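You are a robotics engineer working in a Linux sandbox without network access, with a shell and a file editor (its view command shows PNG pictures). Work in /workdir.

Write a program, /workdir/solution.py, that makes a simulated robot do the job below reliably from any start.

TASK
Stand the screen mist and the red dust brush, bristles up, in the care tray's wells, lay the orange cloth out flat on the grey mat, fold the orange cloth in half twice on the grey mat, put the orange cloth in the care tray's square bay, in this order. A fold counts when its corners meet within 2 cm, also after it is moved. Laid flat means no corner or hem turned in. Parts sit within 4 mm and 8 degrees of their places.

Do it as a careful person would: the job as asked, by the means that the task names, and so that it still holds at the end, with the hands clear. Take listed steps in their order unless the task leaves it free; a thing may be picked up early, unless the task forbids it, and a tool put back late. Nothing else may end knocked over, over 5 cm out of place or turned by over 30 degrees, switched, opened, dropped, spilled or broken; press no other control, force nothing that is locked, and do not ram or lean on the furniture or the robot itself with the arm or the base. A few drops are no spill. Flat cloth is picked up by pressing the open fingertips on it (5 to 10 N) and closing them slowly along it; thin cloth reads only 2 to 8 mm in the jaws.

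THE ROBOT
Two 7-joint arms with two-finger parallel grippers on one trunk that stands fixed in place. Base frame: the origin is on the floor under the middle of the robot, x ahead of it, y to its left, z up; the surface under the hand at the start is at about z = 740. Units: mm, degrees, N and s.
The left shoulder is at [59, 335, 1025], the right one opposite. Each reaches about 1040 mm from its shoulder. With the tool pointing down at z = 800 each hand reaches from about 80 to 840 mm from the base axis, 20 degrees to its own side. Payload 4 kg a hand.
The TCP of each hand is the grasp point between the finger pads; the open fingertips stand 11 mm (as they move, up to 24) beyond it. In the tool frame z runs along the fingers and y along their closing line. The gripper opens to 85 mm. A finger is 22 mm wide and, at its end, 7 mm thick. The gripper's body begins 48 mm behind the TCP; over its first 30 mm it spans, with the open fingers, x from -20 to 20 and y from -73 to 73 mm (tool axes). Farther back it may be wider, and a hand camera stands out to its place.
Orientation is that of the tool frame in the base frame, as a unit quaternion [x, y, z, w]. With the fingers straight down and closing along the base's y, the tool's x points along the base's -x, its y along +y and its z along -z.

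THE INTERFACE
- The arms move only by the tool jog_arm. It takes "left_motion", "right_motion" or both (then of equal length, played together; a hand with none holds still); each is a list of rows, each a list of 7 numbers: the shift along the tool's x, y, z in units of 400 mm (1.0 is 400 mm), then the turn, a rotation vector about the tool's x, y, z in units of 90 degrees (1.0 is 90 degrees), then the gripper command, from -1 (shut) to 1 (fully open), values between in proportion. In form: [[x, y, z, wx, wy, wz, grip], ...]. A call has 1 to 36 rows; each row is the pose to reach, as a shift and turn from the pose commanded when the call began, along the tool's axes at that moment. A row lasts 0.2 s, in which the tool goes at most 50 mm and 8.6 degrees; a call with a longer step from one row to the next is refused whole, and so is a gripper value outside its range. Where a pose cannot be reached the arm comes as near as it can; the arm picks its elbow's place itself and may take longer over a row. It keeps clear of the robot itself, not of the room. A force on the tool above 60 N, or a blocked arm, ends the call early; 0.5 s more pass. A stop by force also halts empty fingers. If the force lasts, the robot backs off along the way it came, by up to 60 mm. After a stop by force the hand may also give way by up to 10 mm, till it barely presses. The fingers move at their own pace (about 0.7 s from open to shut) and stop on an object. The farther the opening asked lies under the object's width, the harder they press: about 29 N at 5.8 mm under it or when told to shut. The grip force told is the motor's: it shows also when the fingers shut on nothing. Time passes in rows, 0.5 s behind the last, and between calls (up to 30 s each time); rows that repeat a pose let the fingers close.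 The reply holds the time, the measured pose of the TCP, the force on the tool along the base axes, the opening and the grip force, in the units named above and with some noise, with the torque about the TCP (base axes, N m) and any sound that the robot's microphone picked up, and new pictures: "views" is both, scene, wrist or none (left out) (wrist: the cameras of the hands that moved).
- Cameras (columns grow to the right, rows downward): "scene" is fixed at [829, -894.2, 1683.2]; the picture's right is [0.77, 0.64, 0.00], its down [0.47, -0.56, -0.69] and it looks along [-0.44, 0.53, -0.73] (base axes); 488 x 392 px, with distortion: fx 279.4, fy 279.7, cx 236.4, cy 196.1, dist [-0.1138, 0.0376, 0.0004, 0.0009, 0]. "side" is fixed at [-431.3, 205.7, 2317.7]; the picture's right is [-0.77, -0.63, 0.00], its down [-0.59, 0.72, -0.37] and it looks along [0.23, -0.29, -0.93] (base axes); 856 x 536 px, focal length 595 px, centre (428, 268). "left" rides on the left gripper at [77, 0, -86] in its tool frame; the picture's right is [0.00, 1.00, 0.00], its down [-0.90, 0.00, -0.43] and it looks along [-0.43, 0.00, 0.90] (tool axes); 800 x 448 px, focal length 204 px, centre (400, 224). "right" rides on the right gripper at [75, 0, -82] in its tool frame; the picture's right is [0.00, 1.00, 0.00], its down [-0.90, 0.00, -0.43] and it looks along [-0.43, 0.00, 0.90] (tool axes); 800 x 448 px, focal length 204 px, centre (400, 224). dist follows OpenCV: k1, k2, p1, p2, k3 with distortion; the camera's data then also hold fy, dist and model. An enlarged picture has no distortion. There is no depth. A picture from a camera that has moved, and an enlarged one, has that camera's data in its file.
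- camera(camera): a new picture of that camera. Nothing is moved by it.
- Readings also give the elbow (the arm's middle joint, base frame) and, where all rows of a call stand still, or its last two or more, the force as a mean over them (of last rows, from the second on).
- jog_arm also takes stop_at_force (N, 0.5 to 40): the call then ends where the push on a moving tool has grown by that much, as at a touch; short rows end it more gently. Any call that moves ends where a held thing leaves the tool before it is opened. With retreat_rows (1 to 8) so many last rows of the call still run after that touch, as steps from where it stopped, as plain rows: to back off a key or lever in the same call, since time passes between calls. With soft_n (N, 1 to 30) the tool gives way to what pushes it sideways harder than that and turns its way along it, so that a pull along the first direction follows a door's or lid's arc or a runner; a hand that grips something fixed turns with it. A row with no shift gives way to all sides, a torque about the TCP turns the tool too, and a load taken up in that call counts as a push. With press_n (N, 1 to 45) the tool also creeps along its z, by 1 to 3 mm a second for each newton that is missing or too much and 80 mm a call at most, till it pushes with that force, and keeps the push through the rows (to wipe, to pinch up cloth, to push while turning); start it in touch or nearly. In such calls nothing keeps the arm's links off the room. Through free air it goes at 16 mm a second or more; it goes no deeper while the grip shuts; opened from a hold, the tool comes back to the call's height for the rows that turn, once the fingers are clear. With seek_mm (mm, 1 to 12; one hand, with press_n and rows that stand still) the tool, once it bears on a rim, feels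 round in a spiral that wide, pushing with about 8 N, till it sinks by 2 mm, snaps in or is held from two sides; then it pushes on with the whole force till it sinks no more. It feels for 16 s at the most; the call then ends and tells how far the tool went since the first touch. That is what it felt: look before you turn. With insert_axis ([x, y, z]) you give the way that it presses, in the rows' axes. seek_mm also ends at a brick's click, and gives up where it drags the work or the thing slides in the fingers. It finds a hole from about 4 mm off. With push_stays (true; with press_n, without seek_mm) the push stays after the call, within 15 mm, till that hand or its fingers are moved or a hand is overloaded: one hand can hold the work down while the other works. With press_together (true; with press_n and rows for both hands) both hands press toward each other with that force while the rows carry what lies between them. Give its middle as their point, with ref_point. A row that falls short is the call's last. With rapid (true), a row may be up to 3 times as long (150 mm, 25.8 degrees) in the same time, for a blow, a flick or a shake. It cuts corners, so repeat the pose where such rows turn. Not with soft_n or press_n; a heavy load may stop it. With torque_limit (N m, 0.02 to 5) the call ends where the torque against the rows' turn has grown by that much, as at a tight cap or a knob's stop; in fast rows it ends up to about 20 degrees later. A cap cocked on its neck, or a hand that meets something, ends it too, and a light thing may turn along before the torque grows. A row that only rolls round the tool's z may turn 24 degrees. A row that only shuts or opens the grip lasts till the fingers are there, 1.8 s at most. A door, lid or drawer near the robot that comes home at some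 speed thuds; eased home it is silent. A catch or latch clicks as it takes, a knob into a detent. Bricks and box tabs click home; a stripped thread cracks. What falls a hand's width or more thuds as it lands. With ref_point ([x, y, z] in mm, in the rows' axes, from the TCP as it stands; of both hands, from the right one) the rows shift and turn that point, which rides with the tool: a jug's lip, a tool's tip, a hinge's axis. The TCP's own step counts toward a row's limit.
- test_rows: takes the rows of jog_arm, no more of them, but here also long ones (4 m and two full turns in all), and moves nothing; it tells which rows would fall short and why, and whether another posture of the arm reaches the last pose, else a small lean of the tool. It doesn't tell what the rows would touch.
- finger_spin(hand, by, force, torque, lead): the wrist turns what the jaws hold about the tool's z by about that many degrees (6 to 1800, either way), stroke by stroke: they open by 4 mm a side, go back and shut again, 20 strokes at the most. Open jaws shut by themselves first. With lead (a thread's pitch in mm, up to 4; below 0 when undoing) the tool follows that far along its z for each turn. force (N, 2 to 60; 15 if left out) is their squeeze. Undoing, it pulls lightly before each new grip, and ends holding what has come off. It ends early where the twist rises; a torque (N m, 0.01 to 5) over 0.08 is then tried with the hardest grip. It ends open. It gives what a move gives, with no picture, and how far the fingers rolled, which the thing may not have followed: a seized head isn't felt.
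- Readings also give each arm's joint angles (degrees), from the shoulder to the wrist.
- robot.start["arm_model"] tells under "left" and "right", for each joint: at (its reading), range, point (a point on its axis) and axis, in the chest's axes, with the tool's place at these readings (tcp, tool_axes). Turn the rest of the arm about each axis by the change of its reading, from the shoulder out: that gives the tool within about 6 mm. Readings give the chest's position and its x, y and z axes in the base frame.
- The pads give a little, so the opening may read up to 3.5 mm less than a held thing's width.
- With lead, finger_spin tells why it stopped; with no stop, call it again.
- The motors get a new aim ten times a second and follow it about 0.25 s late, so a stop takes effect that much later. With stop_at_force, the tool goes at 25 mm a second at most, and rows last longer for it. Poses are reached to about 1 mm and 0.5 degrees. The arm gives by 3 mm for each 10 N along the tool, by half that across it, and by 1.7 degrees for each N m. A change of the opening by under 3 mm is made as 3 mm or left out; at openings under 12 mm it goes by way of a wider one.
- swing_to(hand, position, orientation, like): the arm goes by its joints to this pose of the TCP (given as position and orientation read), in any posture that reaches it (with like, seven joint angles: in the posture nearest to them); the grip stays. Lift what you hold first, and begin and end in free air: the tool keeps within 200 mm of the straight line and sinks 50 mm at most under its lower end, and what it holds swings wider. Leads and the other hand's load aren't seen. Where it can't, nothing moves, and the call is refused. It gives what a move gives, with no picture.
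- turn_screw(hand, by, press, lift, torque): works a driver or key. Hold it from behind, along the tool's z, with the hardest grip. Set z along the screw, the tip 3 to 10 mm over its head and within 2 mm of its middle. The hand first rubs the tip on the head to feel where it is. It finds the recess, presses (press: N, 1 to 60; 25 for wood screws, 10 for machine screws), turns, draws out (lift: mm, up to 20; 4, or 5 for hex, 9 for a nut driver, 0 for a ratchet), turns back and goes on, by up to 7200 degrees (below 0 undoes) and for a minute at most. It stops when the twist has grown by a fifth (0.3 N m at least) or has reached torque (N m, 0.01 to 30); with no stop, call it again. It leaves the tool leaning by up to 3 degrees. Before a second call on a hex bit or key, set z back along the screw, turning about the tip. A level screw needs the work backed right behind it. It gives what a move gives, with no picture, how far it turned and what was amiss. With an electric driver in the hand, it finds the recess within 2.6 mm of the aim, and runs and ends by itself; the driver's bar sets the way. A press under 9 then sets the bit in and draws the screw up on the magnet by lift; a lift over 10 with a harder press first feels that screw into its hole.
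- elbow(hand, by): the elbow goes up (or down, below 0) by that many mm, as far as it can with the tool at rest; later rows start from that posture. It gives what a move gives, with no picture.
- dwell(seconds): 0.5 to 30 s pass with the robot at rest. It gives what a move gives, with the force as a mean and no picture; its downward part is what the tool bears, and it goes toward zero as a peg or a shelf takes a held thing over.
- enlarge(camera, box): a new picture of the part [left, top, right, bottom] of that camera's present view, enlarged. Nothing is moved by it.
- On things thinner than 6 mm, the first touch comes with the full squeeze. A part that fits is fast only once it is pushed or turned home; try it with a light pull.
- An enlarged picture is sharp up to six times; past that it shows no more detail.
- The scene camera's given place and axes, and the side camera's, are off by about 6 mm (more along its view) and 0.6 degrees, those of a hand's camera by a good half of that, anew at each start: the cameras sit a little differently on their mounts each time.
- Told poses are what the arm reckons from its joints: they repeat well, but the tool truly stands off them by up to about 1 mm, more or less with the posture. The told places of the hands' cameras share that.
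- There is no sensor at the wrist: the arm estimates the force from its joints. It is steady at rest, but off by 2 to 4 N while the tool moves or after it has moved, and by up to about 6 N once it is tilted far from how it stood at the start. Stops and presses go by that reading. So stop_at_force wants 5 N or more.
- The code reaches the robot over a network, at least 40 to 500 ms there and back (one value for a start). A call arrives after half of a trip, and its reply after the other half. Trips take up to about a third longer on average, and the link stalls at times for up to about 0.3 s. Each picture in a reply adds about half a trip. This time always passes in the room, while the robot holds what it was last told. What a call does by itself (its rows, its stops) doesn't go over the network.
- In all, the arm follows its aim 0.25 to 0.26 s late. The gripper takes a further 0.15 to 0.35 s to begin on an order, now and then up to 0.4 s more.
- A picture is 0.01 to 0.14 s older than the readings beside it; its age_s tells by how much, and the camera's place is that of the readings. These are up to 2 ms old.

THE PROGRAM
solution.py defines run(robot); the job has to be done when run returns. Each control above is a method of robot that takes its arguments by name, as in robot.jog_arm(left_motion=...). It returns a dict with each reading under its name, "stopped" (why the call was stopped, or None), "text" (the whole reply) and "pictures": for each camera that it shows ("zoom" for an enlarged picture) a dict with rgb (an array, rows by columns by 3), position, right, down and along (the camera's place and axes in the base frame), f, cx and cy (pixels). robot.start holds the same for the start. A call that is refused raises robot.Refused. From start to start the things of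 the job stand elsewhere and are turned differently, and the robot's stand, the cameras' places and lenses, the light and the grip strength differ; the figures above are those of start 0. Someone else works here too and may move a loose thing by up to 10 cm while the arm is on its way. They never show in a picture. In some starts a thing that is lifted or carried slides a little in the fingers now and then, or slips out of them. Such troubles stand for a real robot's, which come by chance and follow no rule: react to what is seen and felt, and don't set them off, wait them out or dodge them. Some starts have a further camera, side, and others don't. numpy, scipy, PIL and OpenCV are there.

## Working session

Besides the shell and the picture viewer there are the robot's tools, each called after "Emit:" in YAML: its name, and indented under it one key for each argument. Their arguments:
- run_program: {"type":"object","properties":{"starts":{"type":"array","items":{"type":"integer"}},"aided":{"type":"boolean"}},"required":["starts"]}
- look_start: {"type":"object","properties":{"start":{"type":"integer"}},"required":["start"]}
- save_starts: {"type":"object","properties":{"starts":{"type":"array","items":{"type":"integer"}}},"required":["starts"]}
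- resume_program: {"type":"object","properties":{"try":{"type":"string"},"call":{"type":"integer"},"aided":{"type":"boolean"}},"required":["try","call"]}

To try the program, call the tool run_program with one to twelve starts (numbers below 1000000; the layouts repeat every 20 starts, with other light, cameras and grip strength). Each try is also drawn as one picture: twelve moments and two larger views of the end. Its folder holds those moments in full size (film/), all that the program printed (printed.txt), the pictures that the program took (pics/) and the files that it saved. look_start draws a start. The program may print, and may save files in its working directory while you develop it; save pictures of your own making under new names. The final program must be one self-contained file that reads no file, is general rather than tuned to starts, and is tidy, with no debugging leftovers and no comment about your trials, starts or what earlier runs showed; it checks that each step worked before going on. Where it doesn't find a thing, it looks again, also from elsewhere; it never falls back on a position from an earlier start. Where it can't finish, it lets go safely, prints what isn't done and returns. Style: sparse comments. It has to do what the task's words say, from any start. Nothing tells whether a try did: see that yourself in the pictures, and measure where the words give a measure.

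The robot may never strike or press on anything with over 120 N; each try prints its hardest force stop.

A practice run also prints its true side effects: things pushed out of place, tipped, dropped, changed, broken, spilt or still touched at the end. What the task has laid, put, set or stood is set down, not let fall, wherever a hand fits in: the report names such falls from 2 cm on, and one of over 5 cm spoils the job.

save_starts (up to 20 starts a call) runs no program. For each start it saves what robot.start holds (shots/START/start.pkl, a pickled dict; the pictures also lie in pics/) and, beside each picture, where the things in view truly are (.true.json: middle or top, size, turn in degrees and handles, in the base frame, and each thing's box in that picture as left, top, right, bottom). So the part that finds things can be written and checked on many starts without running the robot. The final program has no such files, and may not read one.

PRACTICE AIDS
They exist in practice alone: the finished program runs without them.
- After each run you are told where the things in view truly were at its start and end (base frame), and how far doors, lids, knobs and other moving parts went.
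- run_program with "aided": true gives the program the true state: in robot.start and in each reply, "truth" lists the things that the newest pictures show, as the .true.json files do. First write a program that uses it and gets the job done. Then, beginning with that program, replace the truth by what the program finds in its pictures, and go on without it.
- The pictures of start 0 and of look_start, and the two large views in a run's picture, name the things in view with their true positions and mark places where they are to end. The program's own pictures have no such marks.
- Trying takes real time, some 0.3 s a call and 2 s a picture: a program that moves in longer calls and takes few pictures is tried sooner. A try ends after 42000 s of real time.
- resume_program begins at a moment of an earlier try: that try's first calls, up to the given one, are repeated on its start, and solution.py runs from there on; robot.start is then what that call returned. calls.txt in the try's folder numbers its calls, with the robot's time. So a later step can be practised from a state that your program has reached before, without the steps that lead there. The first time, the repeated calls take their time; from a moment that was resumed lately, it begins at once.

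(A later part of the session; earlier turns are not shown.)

```bash
cd /workdir; python3 story.py 091 | cut -c1-1500
```

```text
200: STOP30 SHORT 0.1 MIST DONE STOP50 SHORT 9.8 STOP51 BRUSH DONE o24/0 r51+@64 TRAIL o32/0 l51+@73 <243.15> LAY_AWAY o30/0 [turn_over ] [open_up ] o30/0 l51/r51+@90 <191.14> LAY_AWAY o25/0 r51+@102 <299.83> LAY_AWAY [turn_over ] o26/0 r51+@116 TRAIL o50/0 l51+@125 <310.97> LAY_AWAY o65/0 r51+@137 <236.48> LAY_AWAY [turn_over ] [open_up ] o67/0 l51/r51+@150 <277.89> WAY -1 o94/0 o94/0 o96/0 SMOOTH o98/0 o98/0 SMOOTH [spread ] l46/r46+@196 [fold_once T] o49/0 CHECK True [ 1.7 -0.8] 4.3 pairs [0, 0] spread 0 <145.49> [left_behind 0] [fold_again T] o25/0 CHECK True [7.3 2.8] 13.9 pairs [0, 0] spread 0 [[0, 0, 0],  [stow T] BAY True [5.8 6.3] 12.0 [5, -11] 14 out 1.1 spread 0 [[-654, GRASP [792, 342, 788] [15, 0, -14] room -0.6 girth 38 stands GRASP [791, 341, 784] [18, 0, -14] room -1.6 girth 38 stands GRASP [791, 339, 786] [12, 0, -14] room 0.3 girth 38 stands  GRASP [803, 307, 776] [-35, 0, 14] room -0.9 girth 38 stands GRASP [802, 331, 778] [0, 15, 0] room -0.7 girth 38 stands F GRASP [760, 336, 798] [-11, 0, 0] room 6.0 girth 38 stands F GRASP [789, 340, 785] [14, 0, -14] room -0.9 girth 38 stands GRASP [790, 343, 788] [17, 0, -14] room -0.3 girth 38 stands GRASP [790, 303, 779] [-80, 15, 0] room -1.4 girth 38 stands GRASP [761, 336, 799] [-10, 0, 0] room 6.9 girth 38 stands F GRASP [789, 340, 786] [10, 0, -14] room 0.7 girth 38 stands  STOP357 GRASP [761, 336, 800] [-12, 0, 0] room 8.0 girth 38 stands F
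201: STOP30 SHORT -0.1 MIST DONE STOP50 SHORT -0.5 BRUSH DONE o21/0 r51+@63 TRAIL o52/0 l51+@72 <301.75> LAY_AWAY o54/0 r51+@84 <244.14> LAY_AWAY [turn_over ] [open_up ] o75/0 l51/r51+@97 <284.97> LAY_AWAY o83/0 [turn_over ] o82/0 l51/r51+@114 <259.56> WAY -1 o91/0 o92/0 o94/0 SMOOTH o94/0 o95/0 SMOOTH l51/r51-@161 o84/0 o89/0 o90/0 SMOOTH o89/0 o90/0 SMOOTH l66/r66+@197 <287.19> WAY 1 o84/0 o94/0 o96/0 SMOOTH o97/0 o98/0 SMOOTH [spread ] l46/r46+@243 [fold_once T] o49/0 CHECK True [2.1 0.4] 4.6 pairs [0, 0] spread 0 <148.21> [left_behind 0] [fold_again T] o25/0 CHECK True [7.9 1. ] 10.3 pairs [0, 0] spread 0 [[0, 0, 0],  [stow T] BAY False [-2.6  9.7] 12.0 [1, -11] 10 out 5.0 spread 0 [[-5 l51+@295 o36/0 CHECK False [ 28.  101.1] 69.3 pairs [0, 0] spread 0 [[0, 0, o36/0 l51/r51+@309 <261.73> LAY_AWAY o50/0 r51+@321 <286.51> LAY_AWAY [turn_over ] o39/0 l51/r51+@334 <286.3> LAY_AWAY o22/0 r51+@346 <214.14> LAY_AWAY [turn_over ] o19/0 r51+@360 TRAIL o30/0 l51+@369 <245.39> LAY_AWAY o42/0 r51+@381 <256.56> LAY_AWAY [turn_over ] [open_up ] o63/0 l51/r51+@394 <264.94> WAY -1 o85/0 o91/0 o92/0 SMOOTH o94/0 o95/0 SMOOTH l51/r51+@439 <271.78> WAY 1 o86/0 o90/0 o95/0 SMOOTH o96/0 o97/0 SMOOTH [spread ] l46/r46+@485 [fold_once T]
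203: STOP30 SHORT 0.0 MIST DONE STOP50 SHORT 0.0 BRUSH DONE o19/0 r51+@63 TRAIL o27/0 l51+@72 <219.44> LAY_AWAY o53/0 [turn_over ] [open_up ] o55/0 l51/r51+@89 <277.51> WAY -1 o91/0 o93/0 o94/0 SMOOTH o96/0 o95/0 SMOOTH l51/r51+@134 <279.83> WAY -1 o87/0 o92/0 o94/0 SMOOTH o97/0 o97/0 SMOOTH [spread ] l46/r46+@180 [fold_once T] o49/0 CHECK True [ 0.8 -0.4] 9.8 pairs [0, 0] spread 0 <148.13> [left_behind 0] [fold_again T] o24/0 CHECK True [4.6 0.5] 11.7 pairs [0, 0] spread 0 [[0, 0, 0],  [stow T] BAY True [-2.6 -1.1] 16.1 [-1, 6] 2 out -15.0 spread 0 [[-60 ALL DONE 449
204: STOP30 SHORT -0.2 MIST DONE STOP50 SHORT -0.4 BRUSH DONE o19/0 r51+@63 TRAIL o36/0 l51+@72 <230.04> LAY_AWAY o31/0 [turn_over ] [open_up ] o32/0 l51/r51+@89 <183.43> LAY_AWAY o36/0 !97(the arm would meet the) r51-@98 o36/0 !101(the arm would meet the) r66-@102 [turn_over ] o38/0 l51/r51+@112 <324.25> LAY_AWAY o36/0 r51+@124 <208.11> LAY_AWAY [turn_over ] o56/0 l51/r51+@137 <204.61> LAY_AWAY o51/0 !145(the arm would meet the) r51-@146 o52/0 !149(the arm would meet the) r66-@150 [turn_over ] o53/0 l51/r51+@160 <243.94> LAY_AWAY o56/0 [turn_over ] o56/0 l51/r51+@177 <278.44> WAY -1 o90/0 o92/0 o93/0 SMOOTH o96/0 o96/0 SMOOTH [spread ] l46/r46+@223 [fold_once T] o48/0 CHECK True [-2.4  0.2] 6.2 pairs [0, 0] spread 0 [fold_again F] o41/0 CHECK False [-37.1  -0.8] 5.6 pairs [0, 0] spread 0 o41/0 l51/r51+@257 <282.13> LAY_AWAY o68/0 !265(the arm would meet the) r51-@266 o68/0 !269(the arm would meet the) r66-@270 [turn_over ] o67/0 l51/r51+@280 <277.66> LAY_AWAY o60/0 [turn_over ] o61/0 l51/r51+@297 <275.02> STOP303 WAY -1 o94/0 o97/0 o97/0 SMOOTH o97/0 o98/0 SMOOTH l51/r51+@342 <280.59> WAY -1 o97/0 [spread ] l46/r46+@360 [fold_once T] o48/0 CHECK True [0.2 0.9] 5.7 pairs [0, 0] spread 0 <146.56> [left_behind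 0] [fold_again T] o23/0 CHECK False [ 6.5 -4.2] 27.6 pairs [0, 0] spread 0 [[0, 0, 0 o23/0 r51+@401 TRAIL o30/0 l51+@410 <259.88> LAY_AWAY o36/0 [turn_over ] [open_up ] o35/0 l51/r51+@427 <245.28> LAY_AWAY o34/0 [turn_over ] o33/0 l51/r51+@445 <283.16> LAY_AWAY RECOVER
205: STOP30 SHORT -0.1 MIST DONE STOP50 SHORT 0.2 BRUSH DONE o21/0 r51+@63 TRAIL o32/0 l51+@72 <242.24> LAY_AWAY o37/0 r51+@84 <259.77> LAY_AWAY [turn_over ] [open_up ] o33/0 l51/r51+@97 <297.17> LAY_AWAY o52/0 r51+@109 <207.6> LAY_AWAY [turn_over ] o60/0 l51/r51+@122 <194.44> STOP129 !130(joint 4 at its end (1 ) WAY 1 o59/0 l51/r51+@139 <210.51> LAY_AWAY o60/0 [turn_over ] o61/0 l51/r51+@156 <239.66> WAY -1 o79/0 o88/0 o93/0 SMOOTH o92/0 o94/0 SMOOTH l51/r51+@201 <247.45> WAY 1 o87/0 o92/0 o96/0 SMOOTH [spread ] l46/r46-@237 [fold_once F] o82/0 o90/0 o97/0 SMOOTH o97/0 o98/0 SMOOTH l51/r51+@273 <290.91> WAY 1 o91/0 o94/0 o94/0 SMOOTH o95/0 o96/0 SMOOTH l51/r51+@318 <278.42> WAY -1 o93/0 o96/0 o97/0 SMOOTH [spread ] l46/r46+@350 [fold_once T] o49/0 CHECK True [1.7 0.2] 4.7 pairs [0, 0] spread 0 <155.41> [left_behind 0] [fold_again T] o24/0 CHECK True [ 5.4 -3. ] 10.0 pairs [0, 0] spread 0 [[0, 0, 0] [stow T] BAY True [-1.2  2.8] 11.2 [-4, -3] 4 out -13.0 spread 0 [[-6 ALL DONE 802
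208: STOP30 SHORT -0.2 MIST DONE STOP50 SHORT -0.4 BRUSH DONE o21/0 r51+@63 TRAIL o33/0 l51+@72 <238.84> LAY_AWAY o59/0 [turn_over ] [open_up ] o61/0 l51/r51+@89 <274.58> LAY_AWAY o82/0 [turn_over ] o82/0 l51/r51+@106 <279.11> WAY -1 o87/0 o88/0 o92/0 SMOOTH o95/0 o96/0 SMOOTH l51/r51+@151 <271.23> STOP157 WAY 1 o87/0 o90/0 o95/0 SMOOTH [spread ] l46/r46+@183 [fold_once T] o47/0 CHECK True [-1.4  0.2] 5.3 pairs [0, 0] spread 0 <140.81> [left_behind 0] [fold_again T] o24/0 CHECK True [6.  2.9] 13.3 pairs [0, 0] spread 0 [[0, 0, 0],  [stow T] BAY True [-0.8  1.4] 11.9 [-14, -2] 5 out -3.3 spread 0 [[-6 ALL DONE 422
210: STOP30 SHORT 3.8 MIST DONE STOP50 SHORT 11.6 STOP51 BRUSH DONE o19/0 r51+@64 TRAIL o23/0 [open_up ] o25/0 r51+@79 TRAIL o48/0 l51+@88 <323.24> LAY_AWAY o57/0 r51+@100 <239.48> LAY_AWAY [turn_over ] [open_up ] o67/0 l51/r51+@113 <275.89> WAY -1 o85/0 o87/0 o91/0 SMOOTH o89/0 o92/0 SMOOTH l51/r51-@160 o78/0 o86/0 o89/0 SMOOTH o89/0 o91/0 SMOOTH l66/r66+@196 <277.16> LAY_AWAY o81/0 [turn_over ] o83/0 l51/r51+@213 <280.45> WAY -1 o84/0 o88/0 o90/0 SMOOTH o88/0 o91/0 SMOOTH l51/r51+@258 <294.9> !266(joint 4 at its end (1 ) WAY 1 o90/0 o93/0 o93/0 SMOOTH o94/0 o94/0 SMOOTH l51/r51+@303 <280.63> WAY -1 o93/0 o97/0 o98/0 SMOOTH [spread ] l46/r46+@335 [fold_once T] o48/0 CHECK True [ 0.3 -1.3] 5.0 pairs [0, 0] spread 0 <150.63> [left_behind 0] [fold_again T] o25/0 CHECK True [4.5 3.2] 11.6 pairs [0, 0] spread 0 [[0, 0, 0],  [stow T] BAY True [-1.5  1.8] 11.5 [7, -1] 10 out -3.6 spread 0 [[-60 ALL DONE 794
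212: STOP29 SHORT 0.3 STOP46 SHORT -0.2 MIST DONE STOP66 SHORT 12.4 STOP90 SHORT 11.3 GRASP [676, 247, 802] [-30, 2, 0] room 8.4 girth 23.6 stands STOP111 SHORT 18.3 STOP112 BRUSH DONE o19/0 r51+@125 TRAIL o31/0 l51+@134 <235.86> LAY_AWAY o57/0 r51+@146 <250.77> LAY_AWAY [turn_over ] [open_up ] o71/0 l51/r51+@159 <256.54> WAY -1 o85/0 o93/0 o95/0 SMOOTH o95/0 o95/0 SMOOTH l51/r51+@204 <286.26> WAY 1 o94/0 o94/0 o97/0 SMOOTH [spread ] l46/r46+@236 [fold_once T] o48/0 CHECK True [ 2.  -1.1] 16.8 pairs [0, 0] spread 0 <152.72> [left_behind 0] [fold_again T] o25/0 CHECK False [13.2  2.6] 25.2 pairs [0, 0] spread 0 [[0, 0, 0 o25/0 r51+@277 TRAIL o21/0 [open_up ] o19/0 r51+@292 TRAIL o27/0 [open_up ] o27/0 r51+@307 TRAIL o42/0 l51+@316 <301.62> LAY_AWAY o59/0 r51+@328 <239.35> LAY_AWAY [turn_over ] [open_up ] o66/0 l51/r51+@341 <278.11> WAY -1 o92/0 o93/0 o95/0 SMOOTH [spread ] l46/r46+@373 [fold_once T] o47/0 CHECK True [ 1.1 -1. ] 9.1 pairs [0, 0] spread 0 <139.54> [left_behind 0] [fold_again T] o25/0 CHECK False [12.  2.] 20.5 pairs [0, 0] spread 0 [[0, 0, 0], o25/0 r51+@414 TRAIL o27/0 l51+@423 <279.95> LAY_AWAY o60/0 [turn_over ] [open_up ] o60/0 l51/r51+@440 <279.56> WAY -1 o92/0 o96/0 o96/0 SMOOTH [spread ] l46/r46+@472 [fold_once T] o48/0 CHECK True [ 2.4 -1. ] 8.9 pairs [0, 0] spread 0 <144.14> [left_behind 0] [fold_again T] o23/0 CHECK False [ 7.6 -7.9] 15.2 pairs [0, 0] spread 0 [[0, 0, 0 o23/0 r51+@513 TRAIL o20/0 l51+@522 <215.21> LAY_AWAY RECOVER
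213: STOP30 SHORT 0.1 MIST DONE STOP50 SHORT -0.8 BRUSH DONE o24/0 r51+@63 TRAIL o45/0 l51+@72 <327.46> LAY_AWAY o54/0 r51+@84 <245.98> LAY_AWAY [turn_over ] [open_up ] o68/0 l51/r51+@97 <242.93> WAY -1 o82/0 o83/0 o89/0 SMOOTH o90/0 o92/0 SMOOTH l51/r51+@142 <303.39> WAY 1 o91/0 o91/0 o92/0 SMOOTH l51/r51+@173 <289.74> WAY 1 o95/0 o95/0 o97/0 SMOOTH l51/r51-@206 o84/0 o85/0 o88/0 SMOOTH o88/0 o90/0 SMOOTH l66/r66+@242 !243(the arm would meet the) !244(the arm would meet the) RECOVER o69/0 l51/r51+@254 <287.78> WAY 1 o88/0 o89/0 o89/0 SMOOTH l51/r51+@285 <280.53> WAY -1 o91/0 o96/0 o98/0 SMOOTH [spread ] l46/r46+@317 [fold_once T] o48/0 CHECK True [ 2.6 -0.7] 5.5 pairs [0, 0] spread 0 <149.42> [left_behind 0] [fold_again T] o23/0 CHECK False [ 6.5 -6.3] 20.3 pairs [0, 0] spread 0 [[0, 0, 0 o23/0 r51+@358 TRAIL o30/0 l51+@367 <262.32> LAY_AWAY o43/0 r51+@379 <195.76> LAY_AWAY [turn_over ] [open_up ] o46/0 l51/r51+@392 <364.39> LAY_AWAY o35/0 [turn_over ] o37/0 l51/r51+@410 <263.5> LAY_AWAY o45/0 r51+@422 <222.33> LAY_AWAY [turn_over ] o55/0 l51/r51+@435 <279.03> WAY -1 o92/0 o93/0 o94/0 SMOOTH o94/0 o95/0 SMOOTH l51/r51+@480 <282.85> WAY -1 o93/0 o97/0 o97/0 SMOOTH [spread ] l46/r46+@512 [fold_once T] o49/0 CHECK True [ 0.4 -0.4] 4.1 pairs [0, 0] spread 0 <145.96> [left_behind 0] [fold_again T]
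214: STOP30 SHORT 0.1 MIST DONE STOP50 SHORT 0.3 BRUSH DONE o19/0 r51+@63 TRAIL o39/0 l51+@72 <284.53> LAY_AWAY o43/0 r51+@84 <203.28> LAY_AWAY [turn_over ] [open_up ] o53/0 l51/r51-@99 o48/0 l66/r66+@107 <243.6> LAY_AWAY o33/0 [turn_over ] o34/0 l51/r51+@124 <237.68> LAY_AWAY o25/0 [turn_over ] o27/0 r51+@142 TRAIL o34/0 l51+@151 <302.36> LAY_AWAY o42/0 r51+@163 <257.79> LAY_AWAY [turn_over ] [open_up ] o26/0 r51+@177 TRAIL o38/0 l51+@186 <287.63> LAY_AWAY o42/0 r51+@198 <240.39> LAY_AWAY [turn_over ] [open_up ] o50/0 l51/r51-@213 o43/0 l66/r66+@221 <175.9> LAY_AWAY o46/0 [turn_over ] o48/0 l51/r51+@238 <270.66> LAY_AWAY o74/0 [turn_over ] o74/0 l51/r51+@255 <267.14> LAY_AWAY o79/0 [turn_over ] o81/0 l51/r51+@272 <277.81> WAY -1 o90/0 o94/0 o96/0 SMOOTH [spread ] l46/r46+@304 [fold_once T] o49/0 CHECK True [6.8 7.2] 13.9 pairs [0, 0] spread 0 [fold_again F] o44/0 CHECK False [-14.2  12.3] 19.8 pairs [0, 0] spread 0 o44/0 l51/r51+@338 RECOVER o15/0 r51+@353 TRAIL o18/0 [open_up ] o19/0 r51+@368 TRAIL o29/0 l51+@377 <201.41> LAY_AWAY o25/0 r51+@389 <297.14> LAY_AWAY [turn_over ] [open_up ] o35/0 l51/r51+@402 <184.53> LAY_AWAY o27/0 r51-@416 o26/0 r66-@425 [turn_over ] o32/0 l51/r51+@435 <268.14> LAY_AWAY o72/0 [turn_over ] o75/0 l51/r51-@454 o70/0 l66/r66-@464 o64/0 l80/r80+@472 <247.24> WAY -1 o63/0 l51/r51+@489 <223.89> !497(joint 4 at its end (1 ) !498(joint 4 at its end (1 ) WAY 1
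215: STOP30 SHORT -0.2 MIST DONE GRASP [844, 270, 792] [45, 15, -14] room 2.7 girth 23.6 stan GRASP [816, 158, 772] [57, 0, -14] room 13.6 girth 23.6 stan STOP78 SHORT 0.6 GRASP [600, 104, 769] [1, -25, 0] room 12.7 girth 23.6 stand !92(joint 4,6 at its end () STOP95 SHORT 0.7 STOP112 SHORT -0.2 BRUSH DONE o21/0 r51+@125 TRAIL o44/0 l51+@134 <262.78> LAY_AWAY o49/0 r51+@146 <227.15> LAY_AWAY [turn_over ] [open_up ] o64/0 l51/r51+@159 <267.75> LAY_AWAY o79/0 [turn_over ] o82/0 l51/r51-@178 o73/0 l66/r66-@188 o67/0 l80/r80+@196 RECOVER o15/0 r51-@214 o17/0 r66+@223 TRAIL o26/0 l51+@232 <249.49> LAY_AWAY o28/0 [turn_over ] [open_up ] o30/0 l51/r51+@249 <259.0> LAY_AWAY o30/0 [turn_over ] o31/0 l51/r51+@266 <185.6> LAY_AWAY o24/0 [turn_over ] o28/0 r51+@284 TRAIL o32/0 l51+@293 <267.36> LAY_AWAY o35/0 r51+@305 <210.2> LAY_AWAY [turn_over ] [open_up ] o66/0 l51/r51+@318 <275.62> WAY -1 o93/0 o96/0 o97/0 SMOOTH [spread ] l46/r46+@350 [fold_once T] o48/0 CHECK True [ 0.9 -1.3] 3.9 pairs [0, 0] spread 0 <148.95> [left_behind 0] [fold_again T] o24/0 CHECK True [ 5.2 -1. ] 10.2 pairs [0, 0] spread 0 [[0, 0, 0] [stow T] BAY True [-1.6 -0.4] 7.9 [4, -2] 9 out -8.0 spread 0 [[-706, ALL DONE 781
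219: STOP30 SHORT 2.0 MIST DONE GRASP [597, 335, 772] [-20, -25, 0] room -1.5 girth 23.6 sta GRASP [573, 350, 772] [-20, 0, 0] room 7.1 girth 23.6 stands STOP72 SHORT -0.3 GRASP [511, 205, 767] [0, -25, 0] room 11.5 girth 23.6 stand STOP89 SHORT 2.1 STOP106 SHORT -0.1 BRUSH DONE o19/0 r51-@121 o19/0 r66+@130 TRAIL o31/0 l51+@139 <268.32> LAY_AWAY o53/0 r51+@151 <252.69> LAY_AWAY [turn_over ] [open_up ] o71/0 l51/r51+@164 <236.35> WAY -1 o80/0 o83/0 o87/0 SMOOTH o89/0 o91/0 SMOOTH l51/r51+@209 <281.31> WAY 1 o93/0 o95/0 o95/0 SMOOTH o96/0 o94/0 SMOOTH l51/r51+@254 <279.35> WAY -1 o95/0 [spread ] l46/r46+@272 [fold_once T] o47/0 CHECK True [-2.8  3.3] 16.8 pairs [0, 0] spread 0 <146.63> [left_behind 0] [fold_again T] o23/0 CHECK False [ 4.2 -3.3] 20.9 pairs [0, 0] spread 0 [[0, 0, 0 o23/0 r51+@313 TRAIL o21/0 [open_up ] o20/0 r51+@328 TRAIL o37/0 l51+@337 <274.25> LAY_AWAY o37/0 r51+@349 <218.64> LAY_AWAY [turn_over ] [open_up ] o24/0 r51+@363 TRAIL o25/0 [open_up ] o22/0 r51+@378 TRAIL o32/0 l51+@387 <297.69> LAY_AWAY o43/0 r51+@399 <278.46> LAY_AWAY [turn_over ] [open_up ] o27/0 r51+@413 TRAIL o30/0 l51+@422 <239.51> LAY_AWAY o25/0 [turn_over ] [open_up ] o27/0 r51-@442 o28/0 r66+@451 TRAIL o31/0 l51+@460 <292.52> LAY_AWAY o40/0 r51+@472 <241.54> LAY_AWAY [turn_over ] [open_up ]
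```

```bash
cd /workdir; grep -h -A12 "left_behind" runs/0[789]*_start*/log.txt | grep -E "left_behind|fold_again (True|False)|CHECK" | cut -c1-120 | tail -70; grep -n "fold_again" runs/091_start213/log.txt | cut -c1-220 | head -30
```

```text
>> fold_again False
#151 Nones/2001 came left_behind<fold_again C[[761,-116,742],[765,-116,742],[536,-119,741],[538,-114,742]] 0.39
>> left_behind 0.97
>> fold_again False
CHECK False [-33.5   0.4] 16.5 pairs [1, 24] spread 266 
#279 Nones/3943 came left_behind<fold_again C[[630,-62,741],[627,-56,750],[405,-55,752],[401,-57,741]] 0.4
>> left_behind 0.09
>> fold_again True
#187 Nones/3010 came left_behind<fold_again C[[737,-148,741],[501,-152,743],[507,-153,742],[730,-152,744]] 0.41
>> left_behind 0.3
>> fold_again True
#246 Nones/3157 came left_behind<fold_again C[[731,-107,748],[734,-107,747],[501,-110,741],[507,-105,742]] 0.41
>> left_behind 0.45
>> fold_again True
#286 Nones/5173 came left_behind<fold_again C[[502,-19,742],[512,-17,743],[723,-8,743],[727,-14,743]] 0.4
>> left_behind 0.52
>> fold_again False
CHECK False [-60.1  -3.8] 9.3 pairs [10, 10] spread 231 
#171 Nones/2514 came left_behind<fold_again C[[811,-48,752],[817,-63,741],[584,-77,741],[596,-70,742]] 0.39
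>> left_behind 0.64
>> fold_again False
CHECK False [-60.3   2.1] 7.7 pairs [11, 14] spread 235 
#274 Nones/3647 came left_behind<fold_again C[[511,-116,741],[513,-111,743],[740,-105,746],[741,-109,741]] 0.4
>> left_behind 0.32
>> fold_again True
#298 Nones/4305 came left_behind<fold_again C[[454,45,745],[463,46,744],[686,48,742],[687,44,741]] 0.41
>> left_behind 0.39
>> fold_again True
#218 Nones/3636 came left_behind<fold_again
>> left_behind 0.0
>> fold_again True
#265 Nones/3592 came left_behind<fold_again
>> left_behind 0.0
>> fold_again True
#202 Nones/2620 came left_behind<fold_again
>> left_behind 0.0
>> fold_again True
#382 Nones/6966 came left_behind<fold_again
>> left_behind 0.0
>> fold_again True
#372 Nones/6136 came left_behind<fold_again
>> left_behind 0.0
>> fold_again True
#205 Nones/2739 came left_behind<fold_again
>> left_behind 0.0
>> fold_again True
#357 Nones/4959 came left_behind<fold_again
>> left_behind 0.0
>> fold_again True
#258 Nones/3005 came left_behind<fold_again
>> left_behind 0.33
>> fold_again True
#395 Nones/5397 came left_behind<fold_again
>> left_behind 0.0
>> fold_again True
#494 Nones/7054 came left_behind<fold_again
>> left_behind 0.0
>> fold_again True
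#339 Nones/4315 came left_behind<fold_again
>> left_behind 0.02
>> fold_again True
#534 Nones/7971 came left_behind<fold_again
>> left_behind 0.0
>> fold_again True
#372 Nones/6063 came left_behind<fold_again
>> left_behind 0.0
>> fold_again True
#294 Nones/3807 came left_behind<fold_again
>> left_behind 0.0
>> fold_again True
427:#325 588.1s/4105 jog_ fold_again<fold_twice | l [570,187,939] [89,-14,0] w46.5 F[2,-2,1] | r [563,-131,859] [-91,2,0] w46.0 F[0,1,0]
428:#326 589.3s/4109 jog_ bare_lower_layer<fold_again | r [563,-107,780] [-91,2,0] w46.0 F[-1,0,1]
430:#328 590.5s/4120 jog_ bare_lower_layer<fold_again | r [564,-108,764] [-91,2,0] w46.0 F[0,-1,2]
431:#329 593.4s/4163 jog_ bare_lower_layer<fold_again | r [565,-96,763] [-91,2,0] w46.5 F[1,-2,6] T-0.08 r0.1
432:#330 595.6s/4182 jog_ bare_lower_layer<fold_again | r [566,-104,764] [-91,-22,0] w46.5 F[-1,-2,10] T0.03 r-0.0
433:#331 597.6s/4195 jog_ lean_on_crease<fold_again | l [566,31,782] [89,-14,0] w46.5 F[1,-1,0]
435:#333 598.8s/4206 jog_ lean_on_crease<fold_again | l [566,27,766] [89,-14,0] w46.5 F[2,0,2]
436:#334 600.4s/4217 jog_ fold_again<fold_twice | l [567,26,764] [89,-14,0] w46.7 F[0,2,7] T0.49 r0.1 | r [566,-104,764] [-91,-22,0] w46.5 F[0,0,8] T0.06 r0.1
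437:#335 606.3s/4270 jog_ gather<fold_again | l [567,25,767] [89,-14,0] w1.6 F[-3,-1,10] T0.00 r-0.1 | r [563,-104,766] [-91,-22,0] w3.9 F[-4,1,9] T0.19 r0.0
438:#336 607.5s/4282 jog_ gather<fold_again | l [566,26,783] [89,-14,0] w1.6 F[2,-1,2] | r [564,-105,782] [-91,-22,0] w3.2 F[-2,2,-1]
439:#337 609.1s/4301 jog_ stretch<fold_again | l [566,32,784] [89,-14,0] w1.6 F[2,-4,2] | r [564,-111,782] [-91,-22,0] w3.2 F[-1,5,-1]
441:#338 610.3s/4313 jog_ carry<fold_again | l [566,32,818] [89,-14,0] w1.6 F[2,-4,2] | r [563,-111,817] [-91,-22,0] w3.2 F[-1,3,0]
442:#339 Nones/4315 came left_behind<fold_again
448:>> fold_again True
695:#520 977.9s/7688 jog_ fold_again<fold_twice | l [568,186,939] [90,-14,0] w46.5 F[1,-1,2] | r [568,-133,859] [-90,2,0] w46.5 F[0,0,1]
696:#521 979.1s/7691 jog_ bare_lower_layer<fold_again | r [567,-110,780] [-90,2,0] w46.5 F[1,-1,0]
698:#523 980.3s/7697 jog_ bare_lower_layer<fold_again | r [566,-109,764] [-90,2,0] w46.5 F[1,-1,0]
699:#524 983.1s/7723 jog_ bare_lower_layer<fold_again | r [567,-97,763] [-90,2,0] w46.5 F[0,-3,6] T0.04 r0.1
700:#525 985.1s/7742 jog_ bare_lower_layer<fold_again | r [568,-105,764] [-90,-22,0] w46.7 F[-1,-2,10] T-0.16 r0.1
701:#526 987.3s/7758 jog_ lean_on_crease<fold_again | l [566,30,782] [90,-14,0] w46.5 F[2,0,2]
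703:#528 988.5s/7769 jog_ lean_on_crease<fold_again | l [568,27,766] [90,-14,0] w46.5 F[1,-1,2]
704:#529 990.1s/7783 jog_ fold_again<fold_twice | l [568,27,764] [90,-14,0] w46.7 F[1,2,7] T0.33 r-0.1 | r [568,-105,764] [-90,-22,0] w46.7 F[1,0,7] T-0.13 r0.2
705:#530 1000.5s/7914 jog_ gather<fold_again | l [572,28,769] [90,-14,0] w2.3 F[4,0,8] T0.16 r-0.3 | r [566,-106,766] [-91,-22,0] w5.3 F[-2,0,7] T0.06 r0.1
706:#531 1001.7s/7929 jog_ gather<fold_again | l [567,27,785] [90,-14,0] w1.6 F[2,-2,1] | r [566,-106,782] [-91,-22,0] w4.4 F[0,0,0]
707:#532 1003.5s/7949 jog_ stretch<fold_again | l [567,31,785] [90,-14,0] w1.6 F[2,-4,2] | r [566,-109,782] [-90,-23,0] w4.4 F[0,2,1] STOP stopped in row 5 (right hand): the force on the tool changed by as muc
709:#533 1004.8s/7968 jog_ carry<fold_again | l [568,31,820] [90,-14,0] w1.6 F[0,-2,1] | r [566,-108,817] [-90,-22,0] w4.4 F[1,2,-1]
710:#534 Nones/7971 came left_behind<fold_again
716:>> fold_again True
```

```bash
cd /workdir; for f in runs/091_start2*/log.txt runs/0[78][014]_start*/log.txt; do awk -v f=$f '/^OPEN/{last=$0} /^CHECK False/{ if (last ~ /OPEN 2[2-6]/) {print f; print "  " last; n=14} } n>0 && /^OPEN|PINCH|>> (trail|open_up|lay_flat|spread)/{print "     " substr($0,1,110); n--}' $f; done | head -150; grep -h "MAT\|mat " runs/091_start204/log.txt | head -3
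```

```text
runs/091_start204/log.txt
  OPEN 23/0 box [-94, -96] -3 [77.7, 72.4] gap 27.6 fill 0.925
     OPEN 23/0 box [-94, -96] -3 [78.3, 72.2] gap 27.7 fill 0.922
        PINCH right start [521, -93] out -48 span 51.0 share 1.0 tilt [42, 0, 0]
     >> trail None
     OPEN 30/0 box [-29, -151] 6 [70.0, 136.2] gap 57.5 fill 0.721
        PINCH left start [541, 13] out 46 span 51.0 share 1.0 tilt [-43, 0, 0]
     OPEN 36/0 box [99, 5] 38 [94.9, 131.1] gap 119.1 fill 0.646
     >> open_up 
     OPEN 35/0 box [98, 11] 38 [97.3, 130.0] gap 122.8 fill 0.622
        PINCH left start [548, 119] out -139 span 51.0 share 1.0 tilt [-49, 0, 0]
        PINCH right start [683, -55] out -90 span 51.0 share 1.0 tilt [0, 0, 0]
     OPEN 34/0 box [75, -16] 6 [67.4, 144.0] gap 47.7 fill 0.780
     OPEN 33/0 box [73, -15] 3 [68.4, 141.1] gap 56.6 fill 0.780
        PINCH left start [602, 150] out -163 span 51.0 share 1.0 tilt [-74, 0, 0]
        PINCH right start [668, -86] out 163 span 51.0 share 1.0 tilt [74, 0, 0]
runs/091_start212/log.txt
  OPEN 25/0 box [-87, -87] 2 [81.1, 75.8] gap 25.2 fill 0.915
     OPEN 25/0 box [-87, -87] 2 [81.0, 76.0] gap 25.6 fill 0.910
        PINCH right start [427, -41] out 141 span 51.0 share 1.0 tilt [52, 0, 0]
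     >> trail None
     OPEN 21/0 box [-51, -211] -41 [98.3, 66.6] gap 36.6 fill 0.714
     >> open_up 
     OPEN 19/0 box [-50, -204] 37 [68.1, 91.6] gap 41.8 fill 0.698
        PINCH right start [571, -235] out 3 span 51.0 share 1.0 tilt [93, 0, 0]
     >> trail None
     OPEN 27/0 box [-60, -202] 16 [82.2, 102.5] gap 34.0 fill 0.714
     >> open_up 
     OPEN 27/0 box [-68, -201] 31 [78.4, 112.0] gap 37.0 fill 0.694
        PINCH right start [562, -215] out 42 span 51.0 share 1.0 tilt [-47, 0, 0]
     >> trail None
     OPEN 42/0 box [-43, -141] 29 [88.4, 153.9] gap 93.0 fill 0.702
runs/091_start212/log.txt
  OPEN 25/0 box [-97, -84] 0 [80.5, 75.5] gap 20.5 fill 0.943
     OPEN 25/0 box [-97, -84] 0 [80.5, 75.5] gap 20.5 fill 0.941
        PINCH right start [520, -31] out 46 span 51.0 share 1.0 tilt [-44, 0, 0]
     >> trail None
     OPEN 27/0 box [-58, -163] 24 [66.3, 147.2] gap 49.0 fill 0.631
        PINCH left start [508, -54] out 84 span 51.0 share 1.0 tilt [-5, 0, 0]
     OPEN 60/0 box [81, -24] 41 [139.5, 145.7] gap 152.5 fill 0.666
     >> open_up 
     OPEN 60/0 box [81, -24] 41 [138.8, 144.8] gap 153.2 fill 0.669
        PINCH left start [487, 12] out -138 span 51.0 share 1.0 tilt [-49, 0, 0]
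        PINCH right start [662, -189] out -137 span 51.0 share 1.0 tilt [-47, 0, 0]
     >> lay_flat None
     OPEN 92/0 box [13, 4] 0 [149.6, 147.2] gap 13.3 fill 0.932
     OPEN 96/0 box [-5, 4] 0 [149.6, 149.3] gap 13.4 fill 0.959
     OPEN 96/0 box [-2, 7] 0 [148.6, 149.1] gap 6.9 fill 0.966
runs/091_start212/log.txt
  OPEN 23/0 box [-97, -89] -3 [78.3, 70.5] gap 15.2 fill 0.940
     OPEN 23/0 box [-97, -89] -3 [78.1, 70.9] gap 15.1 fill 0.939
        PINCH right start [523, -46] out 47 span 51.0 share 1.0 tilt [-42, 0, 0]
     >> trail None
     OPEN 20/0 box [-46, -169] 12 [53.0, 127.2] gap 39.4 fill 0.673
        PINCH left start [510, -67] out 139 span 51.0 share 1.0 tilt [-130, 0, 0]
runs/091_start213/log.txt
  OPEN 23/0 box [-93, -100] -4 [77.7, 71.4] gap 20.3 fill 0.923
     OPEN 23/0 box [-93, -100] -4 [77.7, 71.8] gap 20.6 fill 0.921
        PINCH right start [521, -191] out -54 span 51.0 share 1.0 tilt [36, 0, 0]
     >> trail None
     OPEN 30/0 box [-72, -147] 32 [75.9, 138.6] gap 79.2 fill 0.641
        PINCH left start [461, -76] out 59 span 51.0 share 1.0 tilt [-30, 0, 0]
     OPEN 43/0 box [107, -13] 31 [102.8, 127.7] gap 84.8 fill 0.736
        PINCH right start [547, -26] out 124 span 51.0 share 1.0 tilt [35, 0, 0]
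     >> open_up 
     OPEN 46/0 box [36, 10] -5 [111.5, 106.4] gap 40.4 fill 0.879
        PINCH left start [711, 25] out 81 span 51.0 share 1.0 tilt [-9, 4, 0]
        PINCH right start [518, -122] out 157 span 51.0 share 1.0 tilt [67, 0, 0]
     OPEN 35/0 box [107, 38] -43 [100.7, 115.3] gap 84.2 fill 0.670
     OPEN 37/0 box [120, 54] -43 [98.2, 135.7] gap 112.9 fill 0.628
        PINCH left start [686, 124] out 21 span 51.0 share 1.0 tilt [-69, 0, 0]
runs/091_start219/log.txt
  OPEN 23/0 box [-99, -89] 0 [76.6, 72.8] gap 20.9 fill 0.919
     OPEN 23/0 box [-99, -89] -1 [77.2, 72.0] gap 20.1 fill 0.926
        PINCH right start [423, -24] out -132 span 51.0 share 1.0 tilt [-42, 0, 0]
     >> trail None
     OPEN 21/0 box [-25, -216] 2 [74.9, 92.8] gap 48.1 fill 0.696
     >> open_up 
     OPEN 20/0 box [-26, -207] 14 [67.6, 87.5] gap 48.1 fill 0.767
        PINCH right start [498, -31] out -161 span 51.0 share 1.0 tilt [109, 0, 0]
     >> trail None
     OPEN 37/0 box [-46, -150] 27 [95.7, 118.8] gap 89.3 fill 0.742
        PINCH left start [536, 67] out 75 span 51.0 share 1.0 tilt [-14, 0, 0]
     OPEN 37/0 box [91, 3] -38 [110.4, 135.7] gap 129.0 fill 0.562
        PINCH right start [556, 103] out 122 span 51.0 share 1.0 tilt [32, 0, 0]
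     >> open_up 
     OPEN 24/0 box [93, 18] -21 [78.3, 112.3] gap 52.6 fill 0.631
runs/070_start88/log.txt
  OPEN 24/27 box [-94, -87] 0 [77.5, 80.0] gap 20.3 fill 0.891
     OPEN 24/27 box [-94, -87] 0 [77.3, 79.6] gap 20.5 fill 0.895
        PINCH right start [573, -81] out -56 span 51.0 share 1.0 tilt [34, 0, 0]
     >> trail None
     OPEN 47/48 box [-38, -98] 15 [93.3, 182.2] gap 110.5 fill 0.621
        PINCH left start [490, 86] out 113 span 51.0 share 1.0 tilt [24, 0, 0]
     OPEN 52/54 box [106, -4] 44 [129.7, 139.6] gap 154.6 fill 0.643
        PINCH right start [572, 37] out 133 span 51.0 share 1.0 tilt [44, 0, 0]
     >> open_up 
     OPEN 67/71 box [27, 15] 0 [111.2, 145.1] gap 15.2 fill 0.931
        PINCH left start [571, 197] out -179 span 51.0 share 1.0 tilt [-90, 0, 0]
        PINCH right start [579, -57] out -163 span 51.0 share 1.0 tilt [107, 0, 0]
     OPEN 81/84 box [6, -3] 0 [129.5, 149.0] gap 27.2 fill 0.942
     OPEN 82/87 box [7, -5] 0 [129.4, 146.9] gap 27.2 fill 0.967
        PINCH left start [532, 170] out -152 span 51.0 share 1.0 tilt [-62, 0, 0]
runs/070_start91/log.txt
  OPEN 23/26 box [-97, -96] 1 [77.6, 72.5] gap 23.8 fill 0.926
     OPEN 23/26 box [-96, -96] 1 [77.4, 72.4] gap 22.7 fill 0.928
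        PINCH right start [575, -88] out -42 span 51.0 share 1.0 tilt [47, 0, 0]
     >> trail None
     OPEN 26/28 box [-60, -179] 25 [70.7, 114.5] gap 36.9 fill 0.730
     OPEN 26/28 box [-60, -179] 25 [70.5, 113.7] gap 36.6 fill 0.737
     OPEN 26/28 box [-61, -178] 25 [70.4, 113.9] gap 37.0 fill 0.737
     OPEN 26/28 box [-60, -179] 25 [70.3, 114.4] gap 36.4 fill 0.734
     >> open_up 
     OPEN 29/33 box [-57, -188] 26 [73.7, 121.7] gap 37.9 fill 0.719
        PINCH right start [629, -179] out 6 span 51.0 share 1.0 tilt [97, 0, 0]
     >> open_up None
     OPEN 29/33 box [-57, -188] 26 [73.6, 121.8] gap 37.8 fill 0.720
        PINCH right start [621, -179] out 6 span 66.0 share 1.0 tilt [96, 0, 0]
     >> open_up None
runs/071_start103/log.txt
  OPEN 25/27 box [-93, -85] 1 [78.0, 79.7] gap 23.4 fill 0.923
     OPEN 25/27 box [-94, -86] 1 [78.2, 79.9] gap 24.0 fill 0.914
        PINCH right start [574, -232] out -46 span 51.0 share 1.0 tilt [44, 0, 0]
     >> trail None
     OPEN 60/62 box [-73, -115] -25 [110.1, 164.5] gap 96.8 fill 0.736
        PINCH left start [535, -55] out 99 span 51.0 share 1.0 tilt [10, 0, 0]
     OPEN 46/47 box [96, 1] -37 [118.9, 143.3] gap 143.3 fill 0.601
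        PINCH right start [584, -123] out 144 span 51.0 share 1.0 tilt [54, 0, 0]
     >> open_up 
     OPEN 71/74 box [12, 20] 1 [124.9, 143.8] gap 32.2 fill 0.884
        PINCH left start [566, 53] out 173 span 51.0 share 1.0 tilt [-96, 0, 0]
        PINCH right start [536, -199] out 150 span 51.0 share 1.0 tilt [60, 0, 0]
     OPEN 61/64 box [24, 16] 0 [115.2, 143.0] gap 51.2 fill 0.830
        PINCH left start [616, 46] out 167 span 66.0 share 1.0 tilt [-103, 0, 0]
        PINCH right start [566, -212] out 177 span 66.0 share 1.0 tilt [88, 0, 0]
runs/071_start86/log.txt
  OPEN 23/26 box [-94, -94] -1 [77.5, 73.3] gap 21.2 fill 0.921
     OPEN 23/26 box [-94, -94] -1 [77.7, 73.2] gap 21.3 fill 0.920
        PINCH right start [472, -137] out -47 span 51.0 share 1.0 tilt [42, 0, 0]
     >> trail None
     OPEN 25/28 box [-86, -182] 44 [75.4, 114.6] gap 69.2 fill 0.653
        PINCH left start [399, -82] out 91 span 51.0 share 1.0 tilt [2, 0, 0]
     OPEN 21/23 box [99, -1] 0 [57.6, 119.7] gap 40.4 fill 0.678
     >> open_up 
     OPEN 21/23 box [96, 1] -1 [58.6, 112.6] gap 43.5 fill 0.710
        PINCH right start [643, -73] out -70 span 51.0 share 1.0 tilt [19, 0, 0]
     >> trail None
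runs/071_start89/log.txt
  OPEN 24/27 box [-91, -97] -3 [76.6, 76.4] gap 25.8 fill 0.933
     OPEN 24/27 box [-91, -97] -3 [76.7, 75.7] gap 25.6 fill 0.938
```

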